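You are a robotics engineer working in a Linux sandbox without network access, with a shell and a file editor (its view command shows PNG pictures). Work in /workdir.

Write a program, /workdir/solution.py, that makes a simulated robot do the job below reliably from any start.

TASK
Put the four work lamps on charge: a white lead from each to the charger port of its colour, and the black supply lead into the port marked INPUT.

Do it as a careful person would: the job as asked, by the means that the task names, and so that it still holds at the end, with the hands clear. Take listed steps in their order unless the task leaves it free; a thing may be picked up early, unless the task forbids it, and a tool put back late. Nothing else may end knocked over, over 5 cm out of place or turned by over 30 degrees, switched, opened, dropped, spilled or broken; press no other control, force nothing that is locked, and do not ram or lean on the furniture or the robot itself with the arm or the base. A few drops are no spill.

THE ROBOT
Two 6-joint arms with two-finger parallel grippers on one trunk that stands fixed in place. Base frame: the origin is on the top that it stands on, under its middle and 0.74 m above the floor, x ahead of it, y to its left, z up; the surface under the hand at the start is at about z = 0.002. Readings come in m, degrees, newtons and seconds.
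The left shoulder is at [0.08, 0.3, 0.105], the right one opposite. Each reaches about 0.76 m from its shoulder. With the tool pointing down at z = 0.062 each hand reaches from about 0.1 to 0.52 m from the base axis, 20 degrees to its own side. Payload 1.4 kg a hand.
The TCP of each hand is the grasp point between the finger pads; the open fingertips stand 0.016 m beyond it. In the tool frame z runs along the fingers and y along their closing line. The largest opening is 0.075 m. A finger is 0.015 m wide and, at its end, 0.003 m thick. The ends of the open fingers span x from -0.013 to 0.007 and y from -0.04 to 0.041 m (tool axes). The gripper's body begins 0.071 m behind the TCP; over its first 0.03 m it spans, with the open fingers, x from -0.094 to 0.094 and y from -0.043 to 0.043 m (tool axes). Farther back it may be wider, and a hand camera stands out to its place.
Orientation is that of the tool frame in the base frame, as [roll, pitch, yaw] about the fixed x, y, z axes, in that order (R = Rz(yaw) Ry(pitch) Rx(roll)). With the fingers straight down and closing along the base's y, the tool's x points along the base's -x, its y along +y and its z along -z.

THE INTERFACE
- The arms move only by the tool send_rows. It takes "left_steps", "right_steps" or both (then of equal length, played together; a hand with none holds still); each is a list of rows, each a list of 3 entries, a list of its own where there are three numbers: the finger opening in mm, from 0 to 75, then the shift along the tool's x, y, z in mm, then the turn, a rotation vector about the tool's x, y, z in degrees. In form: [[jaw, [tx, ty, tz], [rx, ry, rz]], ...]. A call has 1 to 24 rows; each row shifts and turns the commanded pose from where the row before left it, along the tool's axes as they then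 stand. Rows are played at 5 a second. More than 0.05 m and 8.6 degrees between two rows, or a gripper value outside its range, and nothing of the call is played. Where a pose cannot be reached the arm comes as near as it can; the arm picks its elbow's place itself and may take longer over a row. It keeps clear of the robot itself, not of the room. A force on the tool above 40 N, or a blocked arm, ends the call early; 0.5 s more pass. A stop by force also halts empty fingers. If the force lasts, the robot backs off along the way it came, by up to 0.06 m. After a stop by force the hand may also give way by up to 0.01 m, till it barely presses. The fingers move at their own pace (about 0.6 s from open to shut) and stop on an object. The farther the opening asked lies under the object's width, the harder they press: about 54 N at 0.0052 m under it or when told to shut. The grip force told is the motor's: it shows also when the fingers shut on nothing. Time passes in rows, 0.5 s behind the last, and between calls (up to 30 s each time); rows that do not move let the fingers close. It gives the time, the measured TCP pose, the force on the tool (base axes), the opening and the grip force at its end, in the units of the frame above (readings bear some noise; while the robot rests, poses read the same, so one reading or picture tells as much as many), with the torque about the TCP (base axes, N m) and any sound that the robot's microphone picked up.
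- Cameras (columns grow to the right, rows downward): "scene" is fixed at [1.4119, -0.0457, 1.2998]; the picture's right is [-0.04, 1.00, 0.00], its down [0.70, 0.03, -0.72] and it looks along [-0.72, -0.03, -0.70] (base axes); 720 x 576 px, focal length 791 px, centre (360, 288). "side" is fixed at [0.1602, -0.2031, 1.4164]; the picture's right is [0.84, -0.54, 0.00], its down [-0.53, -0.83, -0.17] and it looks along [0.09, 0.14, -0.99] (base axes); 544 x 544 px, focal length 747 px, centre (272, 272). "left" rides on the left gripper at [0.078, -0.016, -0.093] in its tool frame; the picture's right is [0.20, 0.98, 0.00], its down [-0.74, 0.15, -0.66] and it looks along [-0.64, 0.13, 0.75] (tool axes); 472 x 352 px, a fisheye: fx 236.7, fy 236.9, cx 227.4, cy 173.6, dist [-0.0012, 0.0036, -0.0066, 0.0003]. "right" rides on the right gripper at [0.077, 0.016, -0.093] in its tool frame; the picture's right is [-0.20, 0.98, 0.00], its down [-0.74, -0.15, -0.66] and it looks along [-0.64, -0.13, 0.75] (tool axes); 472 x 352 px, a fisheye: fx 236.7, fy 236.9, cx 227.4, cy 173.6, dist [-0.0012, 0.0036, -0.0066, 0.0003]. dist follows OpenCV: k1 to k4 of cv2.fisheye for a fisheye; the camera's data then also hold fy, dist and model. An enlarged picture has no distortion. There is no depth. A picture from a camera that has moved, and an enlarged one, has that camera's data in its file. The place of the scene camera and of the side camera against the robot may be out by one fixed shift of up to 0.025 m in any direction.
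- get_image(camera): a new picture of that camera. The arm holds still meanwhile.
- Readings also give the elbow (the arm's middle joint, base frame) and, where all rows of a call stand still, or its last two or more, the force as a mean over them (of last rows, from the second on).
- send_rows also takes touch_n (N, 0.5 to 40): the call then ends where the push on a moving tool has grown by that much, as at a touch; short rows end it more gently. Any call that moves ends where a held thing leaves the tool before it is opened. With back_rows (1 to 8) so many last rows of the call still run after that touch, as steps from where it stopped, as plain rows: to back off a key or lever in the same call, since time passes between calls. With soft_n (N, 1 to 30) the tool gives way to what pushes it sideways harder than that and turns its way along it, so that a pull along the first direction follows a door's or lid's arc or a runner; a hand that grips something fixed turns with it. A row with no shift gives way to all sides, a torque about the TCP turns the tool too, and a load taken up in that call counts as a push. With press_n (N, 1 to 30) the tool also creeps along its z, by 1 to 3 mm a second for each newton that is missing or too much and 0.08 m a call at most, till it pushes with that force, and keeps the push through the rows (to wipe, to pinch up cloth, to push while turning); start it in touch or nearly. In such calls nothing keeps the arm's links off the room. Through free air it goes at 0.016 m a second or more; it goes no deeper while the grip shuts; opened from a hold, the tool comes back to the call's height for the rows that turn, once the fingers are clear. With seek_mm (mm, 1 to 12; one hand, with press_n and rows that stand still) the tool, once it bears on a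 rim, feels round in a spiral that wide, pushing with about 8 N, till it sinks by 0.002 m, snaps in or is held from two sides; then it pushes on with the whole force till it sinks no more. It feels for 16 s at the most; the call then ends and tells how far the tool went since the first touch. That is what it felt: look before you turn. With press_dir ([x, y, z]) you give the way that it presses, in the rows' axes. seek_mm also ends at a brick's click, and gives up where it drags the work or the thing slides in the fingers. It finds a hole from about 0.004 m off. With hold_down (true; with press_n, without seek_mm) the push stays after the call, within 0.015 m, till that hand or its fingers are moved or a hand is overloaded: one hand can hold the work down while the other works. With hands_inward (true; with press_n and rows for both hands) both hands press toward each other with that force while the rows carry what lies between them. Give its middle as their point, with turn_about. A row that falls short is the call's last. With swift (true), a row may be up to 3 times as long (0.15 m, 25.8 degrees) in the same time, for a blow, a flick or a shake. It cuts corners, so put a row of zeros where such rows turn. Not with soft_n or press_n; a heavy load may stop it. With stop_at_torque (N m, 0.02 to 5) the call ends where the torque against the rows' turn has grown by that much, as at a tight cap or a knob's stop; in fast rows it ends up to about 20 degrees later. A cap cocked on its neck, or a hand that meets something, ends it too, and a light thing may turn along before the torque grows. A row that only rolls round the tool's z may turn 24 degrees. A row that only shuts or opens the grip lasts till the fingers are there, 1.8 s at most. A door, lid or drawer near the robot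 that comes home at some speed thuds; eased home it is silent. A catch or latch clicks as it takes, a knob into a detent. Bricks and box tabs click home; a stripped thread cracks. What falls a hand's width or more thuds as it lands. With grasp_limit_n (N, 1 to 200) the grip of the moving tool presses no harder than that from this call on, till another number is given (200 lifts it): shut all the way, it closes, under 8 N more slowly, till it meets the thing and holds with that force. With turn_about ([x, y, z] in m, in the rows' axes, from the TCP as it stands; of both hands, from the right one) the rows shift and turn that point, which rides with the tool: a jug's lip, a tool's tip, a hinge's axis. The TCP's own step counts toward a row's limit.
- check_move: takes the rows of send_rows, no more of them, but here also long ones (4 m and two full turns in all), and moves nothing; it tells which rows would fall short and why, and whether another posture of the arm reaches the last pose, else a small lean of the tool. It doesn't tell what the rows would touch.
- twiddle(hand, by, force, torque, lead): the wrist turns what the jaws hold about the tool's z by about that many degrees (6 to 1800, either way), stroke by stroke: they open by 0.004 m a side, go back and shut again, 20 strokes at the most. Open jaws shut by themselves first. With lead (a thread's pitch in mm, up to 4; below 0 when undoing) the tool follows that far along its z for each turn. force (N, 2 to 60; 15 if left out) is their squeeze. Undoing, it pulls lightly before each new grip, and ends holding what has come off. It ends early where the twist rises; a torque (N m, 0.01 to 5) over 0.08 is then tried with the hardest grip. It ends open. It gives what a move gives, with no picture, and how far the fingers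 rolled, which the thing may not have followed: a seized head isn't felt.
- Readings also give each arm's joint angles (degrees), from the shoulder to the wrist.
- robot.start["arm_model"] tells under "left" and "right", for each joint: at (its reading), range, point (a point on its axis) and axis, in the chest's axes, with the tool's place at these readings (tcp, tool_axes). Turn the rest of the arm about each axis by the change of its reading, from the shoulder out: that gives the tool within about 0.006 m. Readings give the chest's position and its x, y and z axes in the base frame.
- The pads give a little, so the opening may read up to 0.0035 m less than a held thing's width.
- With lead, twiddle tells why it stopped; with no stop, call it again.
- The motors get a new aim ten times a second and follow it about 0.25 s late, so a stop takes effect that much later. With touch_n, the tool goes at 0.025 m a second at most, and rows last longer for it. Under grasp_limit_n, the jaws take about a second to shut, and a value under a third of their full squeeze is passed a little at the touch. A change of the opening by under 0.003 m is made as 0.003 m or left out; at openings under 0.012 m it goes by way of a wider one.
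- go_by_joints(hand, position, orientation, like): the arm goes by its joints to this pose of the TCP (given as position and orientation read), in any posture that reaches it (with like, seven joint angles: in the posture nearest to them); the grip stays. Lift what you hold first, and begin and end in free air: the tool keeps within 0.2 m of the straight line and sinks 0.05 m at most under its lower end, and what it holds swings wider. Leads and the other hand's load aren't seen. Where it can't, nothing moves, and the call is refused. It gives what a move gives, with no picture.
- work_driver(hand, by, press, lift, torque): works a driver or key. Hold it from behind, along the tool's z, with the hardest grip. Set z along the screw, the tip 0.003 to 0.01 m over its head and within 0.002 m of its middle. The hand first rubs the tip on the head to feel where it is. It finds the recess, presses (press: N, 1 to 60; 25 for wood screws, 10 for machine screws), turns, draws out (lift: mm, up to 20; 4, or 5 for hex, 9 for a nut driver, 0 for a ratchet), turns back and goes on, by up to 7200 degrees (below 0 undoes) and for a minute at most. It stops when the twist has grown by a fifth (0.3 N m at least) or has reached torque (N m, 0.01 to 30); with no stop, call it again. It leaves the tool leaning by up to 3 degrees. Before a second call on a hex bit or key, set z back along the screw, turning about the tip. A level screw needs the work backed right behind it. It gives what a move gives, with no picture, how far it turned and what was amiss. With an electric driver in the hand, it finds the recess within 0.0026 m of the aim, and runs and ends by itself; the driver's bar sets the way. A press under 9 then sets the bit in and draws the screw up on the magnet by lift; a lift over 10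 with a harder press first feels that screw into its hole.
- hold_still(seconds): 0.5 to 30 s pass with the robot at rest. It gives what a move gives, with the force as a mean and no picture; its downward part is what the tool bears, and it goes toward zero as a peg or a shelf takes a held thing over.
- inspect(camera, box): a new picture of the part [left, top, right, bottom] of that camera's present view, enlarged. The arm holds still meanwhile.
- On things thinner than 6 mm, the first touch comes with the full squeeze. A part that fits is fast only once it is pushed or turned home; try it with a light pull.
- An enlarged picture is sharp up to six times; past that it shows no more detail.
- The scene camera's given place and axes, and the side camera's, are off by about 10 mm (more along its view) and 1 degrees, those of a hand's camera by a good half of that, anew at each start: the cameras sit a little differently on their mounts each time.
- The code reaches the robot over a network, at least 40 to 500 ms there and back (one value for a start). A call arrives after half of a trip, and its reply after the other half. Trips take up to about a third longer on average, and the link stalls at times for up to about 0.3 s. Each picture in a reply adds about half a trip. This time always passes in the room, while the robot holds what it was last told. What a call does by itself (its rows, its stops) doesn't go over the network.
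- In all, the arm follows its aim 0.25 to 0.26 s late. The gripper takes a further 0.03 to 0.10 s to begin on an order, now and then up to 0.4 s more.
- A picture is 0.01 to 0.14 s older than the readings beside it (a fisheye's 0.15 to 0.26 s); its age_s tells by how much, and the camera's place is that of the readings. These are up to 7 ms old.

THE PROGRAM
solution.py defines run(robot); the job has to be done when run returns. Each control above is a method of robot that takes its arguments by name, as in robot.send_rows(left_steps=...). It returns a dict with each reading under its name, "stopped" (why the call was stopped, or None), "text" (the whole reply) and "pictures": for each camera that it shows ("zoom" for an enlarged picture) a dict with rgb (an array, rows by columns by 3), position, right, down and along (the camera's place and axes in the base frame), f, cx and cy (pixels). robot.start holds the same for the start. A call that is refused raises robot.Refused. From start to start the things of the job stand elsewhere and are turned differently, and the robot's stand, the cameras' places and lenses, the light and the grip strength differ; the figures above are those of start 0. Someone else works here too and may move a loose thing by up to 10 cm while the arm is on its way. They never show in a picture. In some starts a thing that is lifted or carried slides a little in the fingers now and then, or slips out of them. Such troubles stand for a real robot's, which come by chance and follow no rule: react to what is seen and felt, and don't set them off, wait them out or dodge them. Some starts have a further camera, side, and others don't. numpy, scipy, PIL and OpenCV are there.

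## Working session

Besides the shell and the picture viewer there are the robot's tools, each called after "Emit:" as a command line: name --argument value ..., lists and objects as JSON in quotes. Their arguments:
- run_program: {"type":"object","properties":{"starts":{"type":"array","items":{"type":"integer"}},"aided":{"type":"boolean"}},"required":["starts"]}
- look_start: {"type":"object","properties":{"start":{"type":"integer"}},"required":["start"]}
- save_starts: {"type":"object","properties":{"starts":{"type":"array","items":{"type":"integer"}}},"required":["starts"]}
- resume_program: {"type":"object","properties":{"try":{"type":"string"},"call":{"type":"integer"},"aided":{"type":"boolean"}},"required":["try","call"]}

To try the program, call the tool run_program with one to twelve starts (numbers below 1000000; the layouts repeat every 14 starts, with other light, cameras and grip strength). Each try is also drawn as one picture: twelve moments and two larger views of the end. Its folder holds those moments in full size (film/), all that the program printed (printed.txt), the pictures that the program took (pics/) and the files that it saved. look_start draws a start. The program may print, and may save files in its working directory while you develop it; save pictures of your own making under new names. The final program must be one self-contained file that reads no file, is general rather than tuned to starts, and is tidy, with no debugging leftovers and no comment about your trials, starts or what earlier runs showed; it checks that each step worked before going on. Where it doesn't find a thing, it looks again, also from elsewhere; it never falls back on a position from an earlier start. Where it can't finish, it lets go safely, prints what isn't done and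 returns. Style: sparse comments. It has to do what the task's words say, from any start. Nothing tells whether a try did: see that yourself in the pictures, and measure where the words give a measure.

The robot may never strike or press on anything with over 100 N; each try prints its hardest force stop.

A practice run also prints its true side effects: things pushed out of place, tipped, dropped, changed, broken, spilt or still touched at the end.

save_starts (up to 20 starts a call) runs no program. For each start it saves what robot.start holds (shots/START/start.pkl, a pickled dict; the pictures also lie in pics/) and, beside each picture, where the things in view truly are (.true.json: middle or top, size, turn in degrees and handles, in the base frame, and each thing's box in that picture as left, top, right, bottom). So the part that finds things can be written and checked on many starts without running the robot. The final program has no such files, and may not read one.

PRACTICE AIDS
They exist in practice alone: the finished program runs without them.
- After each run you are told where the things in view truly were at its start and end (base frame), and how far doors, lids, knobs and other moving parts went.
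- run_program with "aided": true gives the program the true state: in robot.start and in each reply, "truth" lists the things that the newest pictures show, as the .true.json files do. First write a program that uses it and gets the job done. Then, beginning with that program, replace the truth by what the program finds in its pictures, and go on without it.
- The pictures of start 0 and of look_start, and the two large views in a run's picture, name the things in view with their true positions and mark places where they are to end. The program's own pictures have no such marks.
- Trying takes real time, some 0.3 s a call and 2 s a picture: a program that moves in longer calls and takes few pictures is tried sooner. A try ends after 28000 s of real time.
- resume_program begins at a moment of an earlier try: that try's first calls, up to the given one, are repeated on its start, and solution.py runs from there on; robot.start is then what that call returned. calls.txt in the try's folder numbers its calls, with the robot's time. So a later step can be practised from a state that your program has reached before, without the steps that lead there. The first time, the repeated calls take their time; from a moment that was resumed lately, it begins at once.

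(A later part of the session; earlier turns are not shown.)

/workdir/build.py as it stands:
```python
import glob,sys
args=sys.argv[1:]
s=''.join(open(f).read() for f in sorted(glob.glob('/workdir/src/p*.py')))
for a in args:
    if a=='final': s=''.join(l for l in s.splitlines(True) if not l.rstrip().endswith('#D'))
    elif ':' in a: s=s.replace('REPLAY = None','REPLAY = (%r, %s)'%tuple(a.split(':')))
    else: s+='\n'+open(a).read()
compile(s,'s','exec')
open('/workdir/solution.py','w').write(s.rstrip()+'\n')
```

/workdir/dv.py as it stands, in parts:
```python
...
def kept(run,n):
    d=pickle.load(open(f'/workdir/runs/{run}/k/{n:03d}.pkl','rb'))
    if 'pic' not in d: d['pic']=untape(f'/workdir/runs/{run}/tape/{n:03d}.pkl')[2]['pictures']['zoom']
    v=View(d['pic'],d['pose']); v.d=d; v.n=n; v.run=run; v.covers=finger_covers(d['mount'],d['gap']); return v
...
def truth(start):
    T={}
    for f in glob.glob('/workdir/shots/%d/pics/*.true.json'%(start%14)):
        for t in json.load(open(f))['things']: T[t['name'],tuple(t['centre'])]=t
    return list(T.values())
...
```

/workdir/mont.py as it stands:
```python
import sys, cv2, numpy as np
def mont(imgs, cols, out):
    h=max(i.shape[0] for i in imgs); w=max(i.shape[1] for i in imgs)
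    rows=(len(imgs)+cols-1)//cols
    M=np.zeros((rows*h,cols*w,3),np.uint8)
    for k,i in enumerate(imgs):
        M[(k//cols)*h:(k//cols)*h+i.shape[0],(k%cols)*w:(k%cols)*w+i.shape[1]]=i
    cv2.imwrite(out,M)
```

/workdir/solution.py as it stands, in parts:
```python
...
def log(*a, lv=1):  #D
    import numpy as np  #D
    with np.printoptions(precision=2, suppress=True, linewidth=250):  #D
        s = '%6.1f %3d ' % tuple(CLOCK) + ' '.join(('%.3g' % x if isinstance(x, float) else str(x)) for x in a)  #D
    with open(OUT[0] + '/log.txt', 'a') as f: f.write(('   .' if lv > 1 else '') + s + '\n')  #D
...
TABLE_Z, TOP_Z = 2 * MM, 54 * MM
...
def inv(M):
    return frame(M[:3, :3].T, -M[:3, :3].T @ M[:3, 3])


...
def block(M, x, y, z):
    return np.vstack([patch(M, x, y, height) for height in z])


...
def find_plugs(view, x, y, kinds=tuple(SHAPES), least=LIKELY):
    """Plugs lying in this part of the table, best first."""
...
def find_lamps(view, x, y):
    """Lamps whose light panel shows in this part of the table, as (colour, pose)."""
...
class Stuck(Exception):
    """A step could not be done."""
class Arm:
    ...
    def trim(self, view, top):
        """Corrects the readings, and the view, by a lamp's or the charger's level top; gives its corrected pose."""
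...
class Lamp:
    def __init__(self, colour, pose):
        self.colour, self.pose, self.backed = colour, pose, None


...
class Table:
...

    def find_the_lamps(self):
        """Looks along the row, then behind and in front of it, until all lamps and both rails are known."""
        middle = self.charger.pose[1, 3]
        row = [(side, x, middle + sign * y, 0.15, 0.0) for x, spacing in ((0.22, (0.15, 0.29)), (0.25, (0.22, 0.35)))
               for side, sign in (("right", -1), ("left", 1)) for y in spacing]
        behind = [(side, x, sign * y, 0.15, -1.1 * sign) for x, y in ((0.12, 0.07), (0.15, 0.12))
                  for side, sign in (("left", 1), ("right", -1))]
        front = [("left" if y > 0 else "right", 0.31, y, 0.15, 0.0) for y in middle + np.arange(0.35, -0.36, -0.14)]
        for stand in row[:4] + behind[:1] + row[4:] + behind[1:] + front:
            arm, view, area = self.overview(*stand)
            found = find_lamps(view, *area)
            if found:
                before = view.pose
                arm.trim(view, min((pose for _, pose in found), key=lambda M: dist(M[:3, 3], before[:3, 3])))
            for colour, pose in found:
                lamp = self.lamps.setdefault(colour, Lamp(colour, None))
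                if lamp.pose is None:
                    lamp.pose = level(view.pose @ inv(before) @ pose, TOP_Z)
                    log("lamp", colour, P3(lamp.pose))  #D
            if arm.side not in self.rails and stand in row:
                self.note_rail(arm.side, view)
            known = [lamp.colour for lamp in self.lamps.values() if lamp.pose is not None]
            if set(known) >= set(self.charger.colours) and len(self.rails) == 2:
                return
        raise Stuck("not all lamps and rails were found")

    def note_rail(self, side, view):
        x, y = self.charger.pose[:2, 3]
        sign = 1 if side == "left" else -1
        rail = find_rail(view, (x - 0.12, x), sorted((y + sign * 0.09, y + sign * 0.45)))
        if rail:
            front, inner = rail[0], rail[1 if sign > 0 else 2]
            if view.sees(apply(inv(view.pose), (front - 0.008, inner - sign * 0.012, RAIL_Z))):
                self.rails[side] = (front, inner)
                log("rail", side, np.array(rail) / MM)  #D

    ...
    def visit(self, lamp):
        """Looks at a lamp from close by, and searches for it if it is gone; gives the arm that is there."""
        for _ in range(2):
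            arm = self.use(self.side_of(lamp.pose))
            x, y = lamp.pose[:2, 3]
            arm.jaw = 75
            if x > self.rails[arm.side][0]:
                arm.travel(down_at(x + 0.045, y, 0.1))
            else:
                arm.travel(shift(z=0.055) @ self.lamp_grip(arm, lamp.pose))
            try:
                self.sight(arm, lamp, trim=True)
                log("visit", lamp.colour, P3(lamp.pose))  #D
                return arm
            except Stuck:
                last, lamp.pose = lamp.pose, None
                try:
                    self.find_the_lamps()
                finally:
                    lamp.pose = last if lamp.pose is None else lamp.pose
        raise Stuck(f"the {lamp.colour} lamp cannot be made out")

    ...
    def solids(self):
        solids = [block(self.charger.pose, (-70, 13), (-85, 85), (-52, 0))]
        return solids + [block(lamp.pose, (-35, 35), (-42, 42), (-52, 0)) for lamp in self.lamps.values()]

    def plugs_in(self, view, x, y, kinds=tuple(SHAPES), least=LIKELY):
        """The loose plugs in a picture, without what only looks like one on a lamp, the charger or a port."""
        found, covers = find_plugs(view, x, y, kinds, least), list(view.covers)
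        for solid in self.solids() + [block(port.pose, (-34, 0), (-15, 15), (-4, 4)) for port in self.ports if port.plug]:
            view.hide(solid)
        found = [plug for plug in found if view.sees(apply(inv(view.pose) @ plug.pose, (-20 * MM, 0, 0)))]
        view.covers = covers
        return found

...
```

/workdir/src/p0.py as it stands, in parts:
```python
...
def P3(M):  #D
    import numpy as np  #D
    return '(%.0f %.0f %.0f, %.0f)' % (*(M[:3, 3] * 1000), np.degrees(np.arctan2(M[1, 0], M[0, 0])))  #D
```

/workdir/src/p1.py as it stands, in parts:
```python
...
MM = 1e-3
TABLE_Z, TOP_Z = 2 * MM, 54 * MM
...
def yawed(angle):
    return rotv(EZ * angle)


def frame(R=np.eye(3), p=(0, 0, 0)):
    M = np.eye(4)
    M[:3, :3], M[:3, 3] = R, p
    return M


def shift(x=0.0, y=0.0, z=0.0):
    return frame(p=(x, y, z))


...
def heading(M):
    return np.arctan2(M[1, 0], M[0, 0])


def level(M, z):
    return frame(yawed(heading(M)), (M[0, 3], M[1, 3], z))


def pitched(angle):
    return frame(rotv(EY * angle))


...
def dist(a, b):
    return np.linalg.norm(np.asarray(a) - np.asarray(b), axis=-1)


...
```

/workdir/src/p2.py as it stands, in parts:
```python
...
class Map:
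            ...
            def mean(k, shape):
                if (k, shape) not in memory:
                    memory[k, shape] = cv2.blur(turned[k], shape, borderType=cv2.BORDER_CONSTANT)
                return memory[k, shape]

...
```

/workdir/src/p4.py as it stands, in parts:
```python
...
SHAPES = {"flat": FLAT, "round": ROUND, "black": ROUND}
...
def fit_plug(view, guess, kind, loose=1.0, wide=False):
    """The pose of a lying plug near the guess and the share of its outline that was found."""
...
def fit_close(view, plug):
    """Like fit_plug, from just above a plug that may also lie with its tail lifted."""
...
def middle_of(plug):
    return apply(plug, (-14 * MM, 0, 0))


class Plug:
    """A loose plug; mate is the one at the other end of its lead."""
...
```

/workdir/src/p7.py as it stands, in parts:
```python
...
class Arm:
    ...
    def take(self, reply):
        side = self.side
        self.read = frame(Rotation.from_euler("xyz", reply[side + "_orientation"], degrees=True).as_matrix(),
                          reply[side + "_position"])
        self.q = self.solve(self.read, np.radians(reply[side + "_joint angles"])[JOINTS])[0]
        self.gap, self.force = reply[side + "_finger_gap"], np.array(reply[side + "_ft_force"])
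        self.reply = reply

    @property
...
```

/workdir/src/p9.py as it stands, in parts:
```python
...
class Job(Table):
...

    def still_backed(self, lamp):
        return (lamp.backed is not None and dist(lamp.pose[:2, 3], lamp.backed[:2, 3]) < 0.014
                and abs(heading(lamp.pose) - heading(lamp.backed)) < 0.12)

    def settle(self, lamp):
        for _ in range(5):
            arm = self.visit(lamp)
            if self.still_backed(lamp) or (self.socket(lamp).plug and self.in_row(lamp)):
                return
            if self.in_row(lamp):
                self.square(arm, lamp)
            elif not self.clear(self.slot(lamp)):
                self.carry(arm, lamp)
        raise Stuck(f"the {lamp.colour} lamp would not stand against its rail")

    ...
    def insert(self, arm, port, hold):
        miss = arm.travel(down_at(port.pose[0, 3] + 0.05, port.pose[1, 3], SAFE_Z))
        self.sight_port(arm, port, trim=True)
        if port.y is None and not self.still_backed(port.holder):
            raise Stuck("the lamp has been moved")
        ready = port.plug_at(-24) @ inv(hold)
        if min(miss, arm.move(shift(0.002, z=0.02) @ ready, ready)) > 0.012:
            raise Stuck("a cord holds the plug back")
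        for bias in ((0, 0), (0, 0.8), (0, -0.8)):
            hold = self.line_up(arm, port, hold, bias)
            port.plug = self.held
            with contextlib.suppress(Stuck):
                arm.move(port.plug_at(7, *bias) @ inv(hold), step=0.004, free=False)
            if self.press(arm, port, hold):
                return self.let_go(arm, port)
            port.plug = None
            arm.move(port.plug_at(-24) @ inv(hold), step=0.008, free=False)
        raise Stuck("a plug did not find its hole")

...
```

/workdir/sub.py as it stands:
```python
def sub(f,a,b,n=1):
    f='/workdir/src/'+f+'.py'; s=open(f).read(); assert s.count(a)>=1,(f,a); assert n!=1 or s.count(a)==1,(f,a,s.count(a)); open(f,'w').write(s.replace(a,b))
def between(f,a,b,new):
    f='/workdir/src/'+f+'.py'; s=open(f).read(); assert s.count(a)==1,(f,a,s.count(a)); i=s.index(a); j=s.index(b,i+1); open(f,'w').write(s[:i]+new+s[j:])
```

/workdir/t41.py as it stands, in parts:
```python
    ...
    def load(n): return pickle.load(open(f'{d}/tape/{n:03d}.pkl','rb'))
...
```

```bash
cd /workdir && python - <<'EOF'
from sub import *
between('p4','def fit_close(view, plug):','def likeness','''def fit_close(view, plug):
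    """Like fit_plug, from just above a plug that may also lie with its tail or its nose lifted."""
    flat = level(plug.pose, TABLE_Z + SHAPES[plug.kind].height / 2)
    others = [flat, flat @ shift(6 * MM), flat @ shift(-6 * MM), flat @ pitched(0.25),
              flat @ shift(-28 * MM) @ pitched(-0.25) @ shift(28 * MM)]
    fits = []
    for wide, guess in itertools.product((False, True), [plug.pose] + others):
        fits.append(fit_plug(view, guess, plug.kind, 4.0, wide))
        if fits[-1][1] > 0.88:
            break
    return max(fits, key=lambda fit: fit[1])


''')
EOF
cp hv.pkl hv_old.pkl; cat > t71.py <<'EOF'
from dv import *
from multiprocessing import Pool
cv2.setNumThreads(1)
def job(r):
    run,n,kind,p,old=r[0]; v=kept(run,n); plug=Plug(kind,frame(yawed(np.radians(p[3])),np.array(p[:3])*MM))
    t=time.time(); B=fit_close(v,plug)
    return r[0],r[1],B,time.time()-t
if __name__=='__main__':
    R=Pool(2).map(job,pickle.load(open('hv_old.pkl','rb')))
    print(len(R),np.mean([r[3] for r in R]))
    for k in SHAPES: print(k,np.percentile([r[1][1] for r in R if r[0][2]==k],[0,5,25,50]),np.percentile([r[2][1] for r in R if r[0][2]==k],[0,5,25,50]))
    for a,A,B,_ in R:
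        if dist(middle_of(A[0]),middle_of(B[0]))>0.0015: print(a[:4],P3(A[0]),'%.2f %.0f'%(A[1],np.degrees(-A[0][2,0])),P3(B[0]),'%.2f %.0f'%(B[1],np.degrees(-B[0][2,0])))
EOF
time python t71.py
```

```text
239 0.7979498637770011
flat [0.25 0.49 0.98 0.99] [0.3  0.68 0.98 0.99]
round [0.19 0.51 0.93 0.95] [0.21 0.51 0.93 0.95]
black [0.68 0.79 0.9  0.93] [0.89 0.89 0.9  0.93]
('025_start28', 107, 'black', [305.0, -77.0, 6.0, -178.0]) (297 -79 7, -176) 0.68 5 (294 -79 8, -177) 0.96 -0
('026_start40', 550, 'round', [230.0, 179.0, 8.0, 177.0]) (235 181 10, 168) 0.19 17 (237 182 6, 167) 0.23 22
('026_start40', 565, 'round', [357.0, 169.0, 8.0, -178.0]) (355 171 11, 180) 0.33 12 (356 171 9, 180) 0.32 12
('026_start40', 766, 'round', [232.0, 177.0, 8.0, 180.0]) (235 182 8, -178) 0.21 13 (236 180 5, 175) 0.21 14
('026_start40', 781, 'round', [368.0, 169.0, 8.0, 180.0]) (371 172 9, 177) 0.35 12 (369 171 13, 177) 0.34 13
('030_start17', 342, 'round', [237.0, -267.0, 7.0, 177.0]) (241 -267 8, 178) 0.51 1 (242 -268 8, 180) 0.51 16
('031_start17', 385, 'flat', [278.0, -135.0, 7.0, 153.0]) (280 -144 10, 158) 0.40 -5 (280 -143 15, 157) 0.45 -14
('031_start19', 106, 'black', [282.0, -74.0, 2.0, -179.0]) (281 -71 9, 176) 0.79 -1 (279 -71 12, 176) 0.89 0
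('031_start19', 405, 'flat', [287.0, -230.0, 7.0, 152.0]) (285 -229 12, 152) 0.68 5 (284 -227 14, 150) 0.72 -7
('031_start19', 572, 'flat', [234.0, -150.0, 7.0, -158.0]) (236 -144 10, -162) 0.25 -1 (236 -144 16, -162) 0.30 -15
('031_start19', 818, 'flat', [233.0, -50.0, 6.0, -138.0]) (232 -42 3, -138) 0.27 2 (232 -41 11, -141) 0.31 -16
('031_start19', 831, 'flat', [233.0, -46.0, 6.0, -138.0]) (231 -43 7, -138) 0.29 0 (229 -43 14, -141) 0.31 -13
('031_start22', 696, 'flat', [234.0, -48.0, 7.0, -136.0]) (230 -45 7, -135) 0.35 -0 (228 -47 8, -134) 0.35 8
('031_start40', 395, 'flat', [287.0, -103.0, 9.0, -151.0]) (285 -98 9, -150) 0.44 16 (286 -96 20, -155) 0.81 -17
real	1m40.246s
user	2m54.912s
sys	0m13.396s
```

```bash
cd /workdir && python - <<'EOF'
from dv import *
for t in truth(0): print({k:v for k,v in t.items() if k!='box'})
EOF
cat runs/031_start22/printed.txt | head; ls runs/031_start22; cat sm.sh; cat e11.py | head -60
```

```text
{'name': 'white lead', 'centre': [0.456, -0.433, 0.003], 'corners': [[0.367, -0.434, 0.007], [0.498, -0.483, 0.002], [0.52, -0.424, 0.003], [0.383, -0.382, 0.007]], 'top_z': 0.007}
{'name': 'white flat plug', 'centre': [0.363, -0.376, 0.007], 'size': [0.016, 0.009, 0.045], 'yaw': 73.0, 'tilt': 90, 'foot_top_z': [0.002, 0.011]}
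{'name': 'white round plug', 'centre': [0.347, -0.427, 0.007], 'size': [0.01, 0.01, 0.046], 'yaw': 73.0, 'tilt': 90, 'foot_top_z': [0.002, 0.012]}
{'name': 'white lead', 'centre': [0.434, -0.193, 0.004], 'corners': [[0.347, -0.217, 0.007], [0.377, -0.263, 0.007], [0.499, -0.194, 0.004], [0.471, -0.14, 0.004]], 'top_z': 0.007}
{'name': 'white flat plug', 'centre': [0.33, -0.228, 0.007], 'size': [0.016, 0.009, 0.045], 'yaw': 123.0, 'tilt': 90, 'foot_top_z': [0.002, 0.011]}
{'name': 'white round plug', 'centre': [0.359, -0.274, 0.007], 'size': [0.01, 0.01, 0.046], 'yaw': 123.0, 'tilt': 90, 'foot_top_z': [0.002, 0.012]}
{'name': 'white lead', 'centre': [0.42, 0.056, 0.004], 'corners': [[0.331, 0.069, 0.007], [0.456, 0.002, 0.004], [0.484, 0.05, 0.004], [0.355, 0.118, 0.007]], 'top_z': 0.007}
{'name': 'white flat plug', 'centre': [0.313, 0.078, 0.007], 'size': [0.016, 0.009, 0.045], 'yaw': 64.0, 'tilt': 90, 'foot_top_z': [0.002, 0.011]}
{'name': 'white round plug', 'centre': [0.336, 0.127, 0.007], 'size': [0.01, 0.01, 0.046], 'yaw': 64.0, 'tilt': 90, 'foot_top_z': [0.002, 0.012]}
{'name': 'white lead', 'centre': [0.491, 0.221, 0.002], 'corners': [[0.405, 0.243, 0.007], [0.408, 0.189, 0.007], [0.549, 0.193, -0.002], [0.55, 0.248, -0.002]], 'top_z': 0.007}
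{'name': 'white flat plug', 'centre': [0.387, 0.188, 0.007], 'size': [0.016, 0.009, 0.045], 'yaw': 93.0, 'tilt': 90, 'foot_top_z': [0.002, 0.011]}
{'name': 'white round plug', 'centre': [0.384, 0.242, 0.007], 'size': [0.01, 0.01, 0.046], 'yaw': 93.0, 'tilt': 90, 'foot_top_z': [0.002, 0.012]}
{'name': 'black supply lead', 'centre': [0.353, -0.018, 0.004], 'corners': [[0.191, 0.018, 0.014], [0.191, 0.018, 0.014], [0.438, -0.066, 0.004], [0.437, -0.007, 0.004]], 'top_z': 0.014}
{'name': 'black round plug', 'centre': [0.308, -0.081, 0.007], 'size': [0.01, 0.01, 0.046], 'yaw': 92.0, 'tilt': 90, 'foot_top_z': [0.002, 0.012]}
{'name': 'lantern deck', 'centre': [0.382, 0.468, 0.028], 'size': [0.1, 0.1, 0.052], 'yaw': 82.0, 'tilt': 0, 'foot_top_z': [0.002, 0.054]}
{'name': 'yellow work lamp', 'centre': [0.205, -0.259, 0.028], 'size': [0.084, 0.07, 0.052], 'yaw': 95.0, 'tilt': 0, 'foot_top_z': [0.002, 0.054]}
calls.txt
film
film.png
k
log.txt
pics
printed.txt
solution.py
tape
#!/bin/bash
for r in runs/$1_start*; do echo "== $r $(tail -1 $r/log.txt)"; grep "TROUBLE\|STOPPED\|REFUSED" $r/log.txt | cut -c1-210; cat $r/printed.txt | tail -5; done
DONE = set()
def once(key):
    if key in DONE: return False
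    DONE.add(key); log('INJECT', key); return True
def drop(arm, loud):
    arm.grip(30); arm.grip(0)
    if loud: arm.adrift = True; raise Stuck('injected drop')
old_insert, old_line_up, old_fetch = Job.insert, Job.line_up, Job.fetch
def count(self): return sum(bool(p.plug) for p in self.ports)
def insert(self, arm, port, hold):
    if count(self) == 4 and once('dropped on the way'):
        arm.travel(down_at(*(arm.pose[:2, 3] + port.pose[:2, 3] + (0.05, 0)) / 2, SAFE_Z)); drop(arm, True)
    if count(self) == 6 and once('dropped over the port'):
        arm.travel(down_at(*(port.pose[:2, 3] + (0.05, 0)), SAFE_Z)); drop(arm, True)
    return old_insert(self, arm, port, hold)
def line_up(self, arm, port, hold, bias):
    hold = old_line_up(self, arm, port, hold, bias)
    if count(self) == 8 and once('dropped silently at the hole'): drop(arm, False)
    return hold
def fetch(self, arm, plug):
    lamp = self.lamps['blue']
    if plug.kind == 'round' and arm.side == 'left' and self.socket(self.lamps['green']).plug and not self.socket(lamp).plug and once('lamp moved'):
        pose, backed, slot = lamp.pose, lamp.backed, self.slot
        self.visit(lamp)
        self.slot = lambda l: slot(l) + (0.015, 0.075)
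        try: self.carry(arm, lamp)
        finally: self.slot = slot; lamp.pose, lamp.backed = pose, backed
    if count(self) == 3 and once('plug believed elsewhere'):
        plug.pose = shift(0.06, -0.06) @ plug.pose
    return old_fetch(self, arm, plug)
Job.insert, Job.line_up, Job.fetch = insert, line_up, fetch
```

View /workdir/start0/pics/000_scene.png

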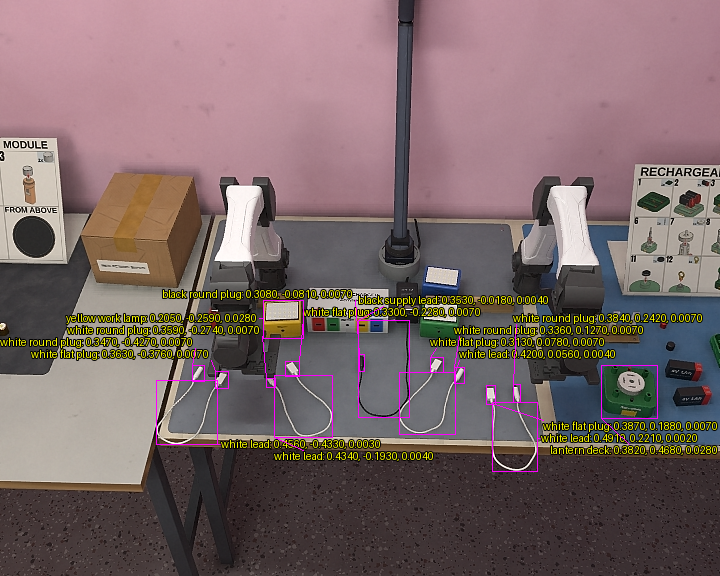

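```bash
cd /workdir && python - <<'EOF'
from sub import *
sub('p8','''    def __init__(self, colour, pose):
        self.colour, self.pose, self.backed = colour, pose, None
''','''    """backed is its pose as it stood once it was pushed against its rail."""

    def __init__(self, colour):
        self.colour, self.pose, self.backed = colour, None, None
''')
sub('p8','''    def find_the_lamps(self):
        """Looks along the row, then behind and in front of it, until all lamps and both rails are known."""
        middle = self.charger.pose[1, 3]
''','''    def find_the_lamps(self, colours):
        """Looks along the row, then behind and in front of it, until these lamps and both rails are known."""
        middle, missing = self.charger.pose[1, 3], set(colours)
''')
between('p8','''            found = find_lamps(view, *area)
''','''    def note_rail''','''            found, before = find_lamps(view, *area), view.pose
            if found:
                arm.trim(view, min((pose for _, pose in found), key=lambda M: dist(M[:3, 3], before[:3, 3])))
            for colour, pose in found:
                if colour in missing:
                    missing.remove(colour)
                    self.lamps[colour].pose = level(view.pose @ inv(before) @ pose, TOP_Z)
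                    log("lamp", colour, P3(self.lamps[colour].pose))  #D
            if arm.side not in self.rails and stand in row:
                self.note_rail(arm.side, view)
            if not missing and len(self.rails) == 2:
                return
        raise Stuck("not all lamps and rails were found")

''')
sub('p8','''                last, lamp.pose = lamp.pose, None
                try:
                    self.find_the_lamps()
                finally:
                    lamp.pose = last if lamp.pose is None else lamp.pose
''','''                self.find_the_lamps([lamp.colour])
''')
sub('p9','''        self.find_the_lamps()
''','''        self.lamps = {colour: Lamp(colour) for colour in self.charger.colours}
        self.find_the_lamps(self.charger.colours)
''')
sub('p8','''        found, covers = find_plugs(view, x, y, kinds, least), list(view.covers)
        for solid in self.solids() + [block(port.pose, (-34, 0), (-15, 15), (-4, 4)) for port in self.ports if port.plug]:
''','''        found, covers = find_plugs(view, x, y, kinds, least), list(view.covers)
        seated = [block(port.pose, (-34, 0), (-15, 15), (-4, 4)) for port in self.ports if port.plug]
        for solid in self.solids() + seated:
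''')
EOF
python build.py final; awk 'length>120{print FILENAME": "FNR": "length}' solution.py; wc solution.py
python - <<'EOF'
import ast,re,collections
s=open('/workdir/solution.py').read(); t=ast.parse(s)
words=collections.Counter(re.findall(r'\w+',s))
for n in ast.walk(t):
    if isinstance(n,(ast.FunctionDef,ast.ClassDef)) and words[n.name]<2: print('unused def',n.name)
    if isinstance(n,ast.Name) and isinstance(n.ctx,ast.Store) and words[n.id]<2: print('unused name',n.id)
    if isinstance(n,ast.Attribute) and isinstance(n.ctx,ast.Store):
        if not any(isinstance(m,ast.Attribute) and m.attr==n.attr and isinstance(m.ctx,ast.Load) for m in ast.walk(t)): print('unused attr',n.attr)
    if isinstance(n,ast.FunctionDef):
        loads={m.id for m in ast.walk(n) if isinstance(m,ast.Name) and isinstance(m.ctx,ast.Load)}
        for a in n.args.args:
            if a.arg not in loads: print('unused arg',n.name,a.arg)
        for m in ast.walk(n):
            if isinstance(m,ast.Name) and isinstance(m.ctx,ast.Store) and m.id not in loads and m.id!='_': print('unused local',n.name,m.id)
    if isinstance(n,(ast.Import,ast.ImportFrom)):
        for a in n.names:
            if words[a.asname or a.name]<2: print('unused import',a.name)
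import builtins
defined={n.name for n in ast.walk(t) if isinstance(n,(ast.FunctionDef,ast.ClassDef))}|{n.id for n in ast.walk(t) if isinstance(n,ast.Name) and isinstance(n.ctx,ast.Store)}|{a.arg for n in ast.walk(t) if isinstance(n,ast.arguments) for a in n.args+([n.vararg] if n.vararg else [])}|{a.asname or a.name for n in ast.walk(t) if isinstance(n,(ast.Import,ast.ImportFrom)) for a in n.names}|set(dir(builtins))|{n.name for n in ast.walk(t) if isinstance(n,ast.ExceptHandler)}
print({n.id for n in ast.walk(t) if isinstance(n,ast.Name)}-defined)
EOF
```

```text
 1876 11379 87160 solution.py
unused arg still_backed self
unused attr force
set()
```

```bash
cd /workdir && python - <<'EOF'
from sub import *
sub('p7','''        self.gap, self.force = reply[side + "_finger_gap"], np.array(reply[side + "_ft_force"])
        self.reply = reply
''','''        self.gap, self.reply = reply[side + "_finger_gap"], reply
        self.force = np.array(reply[side + "_ft_force"])  #D
''')
sub('p9','''    def still_backed(self, lamp):
        return (lamp.backed is not None and dist(lamp.pose[:2, 3], lamp.backed[:2, 3]) < 0.014
                and abs(heading(lamp.pose) - heading(lamp.backed)) < 0.12)

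''','')
sub('p9','if self.still_backed(lamp) or','if lamp.still_backed or')
sub('p9','not self.still_backed(port.holder)','not port.holder.still_backed')
sub('p8','''        self.colour, self.pose, self.backed = colour, None, None
''','''        self.colour, self.pose, self.backed = colour, None, None

    @property
    def still_backed(self):
        return (self.backed is not None and dist(self.pose[:2, 3], self.backed[:2, 3]) < 0.014
                and abs(heading(self.pose) - heading(self.backed)) < 0.12)
''')
EOF
python build.py; df -h /workdir | tail -1; du -sh runs
```

```text
/dev/vda        252G  6.7G   75G   9% /
5.2G	runs
```

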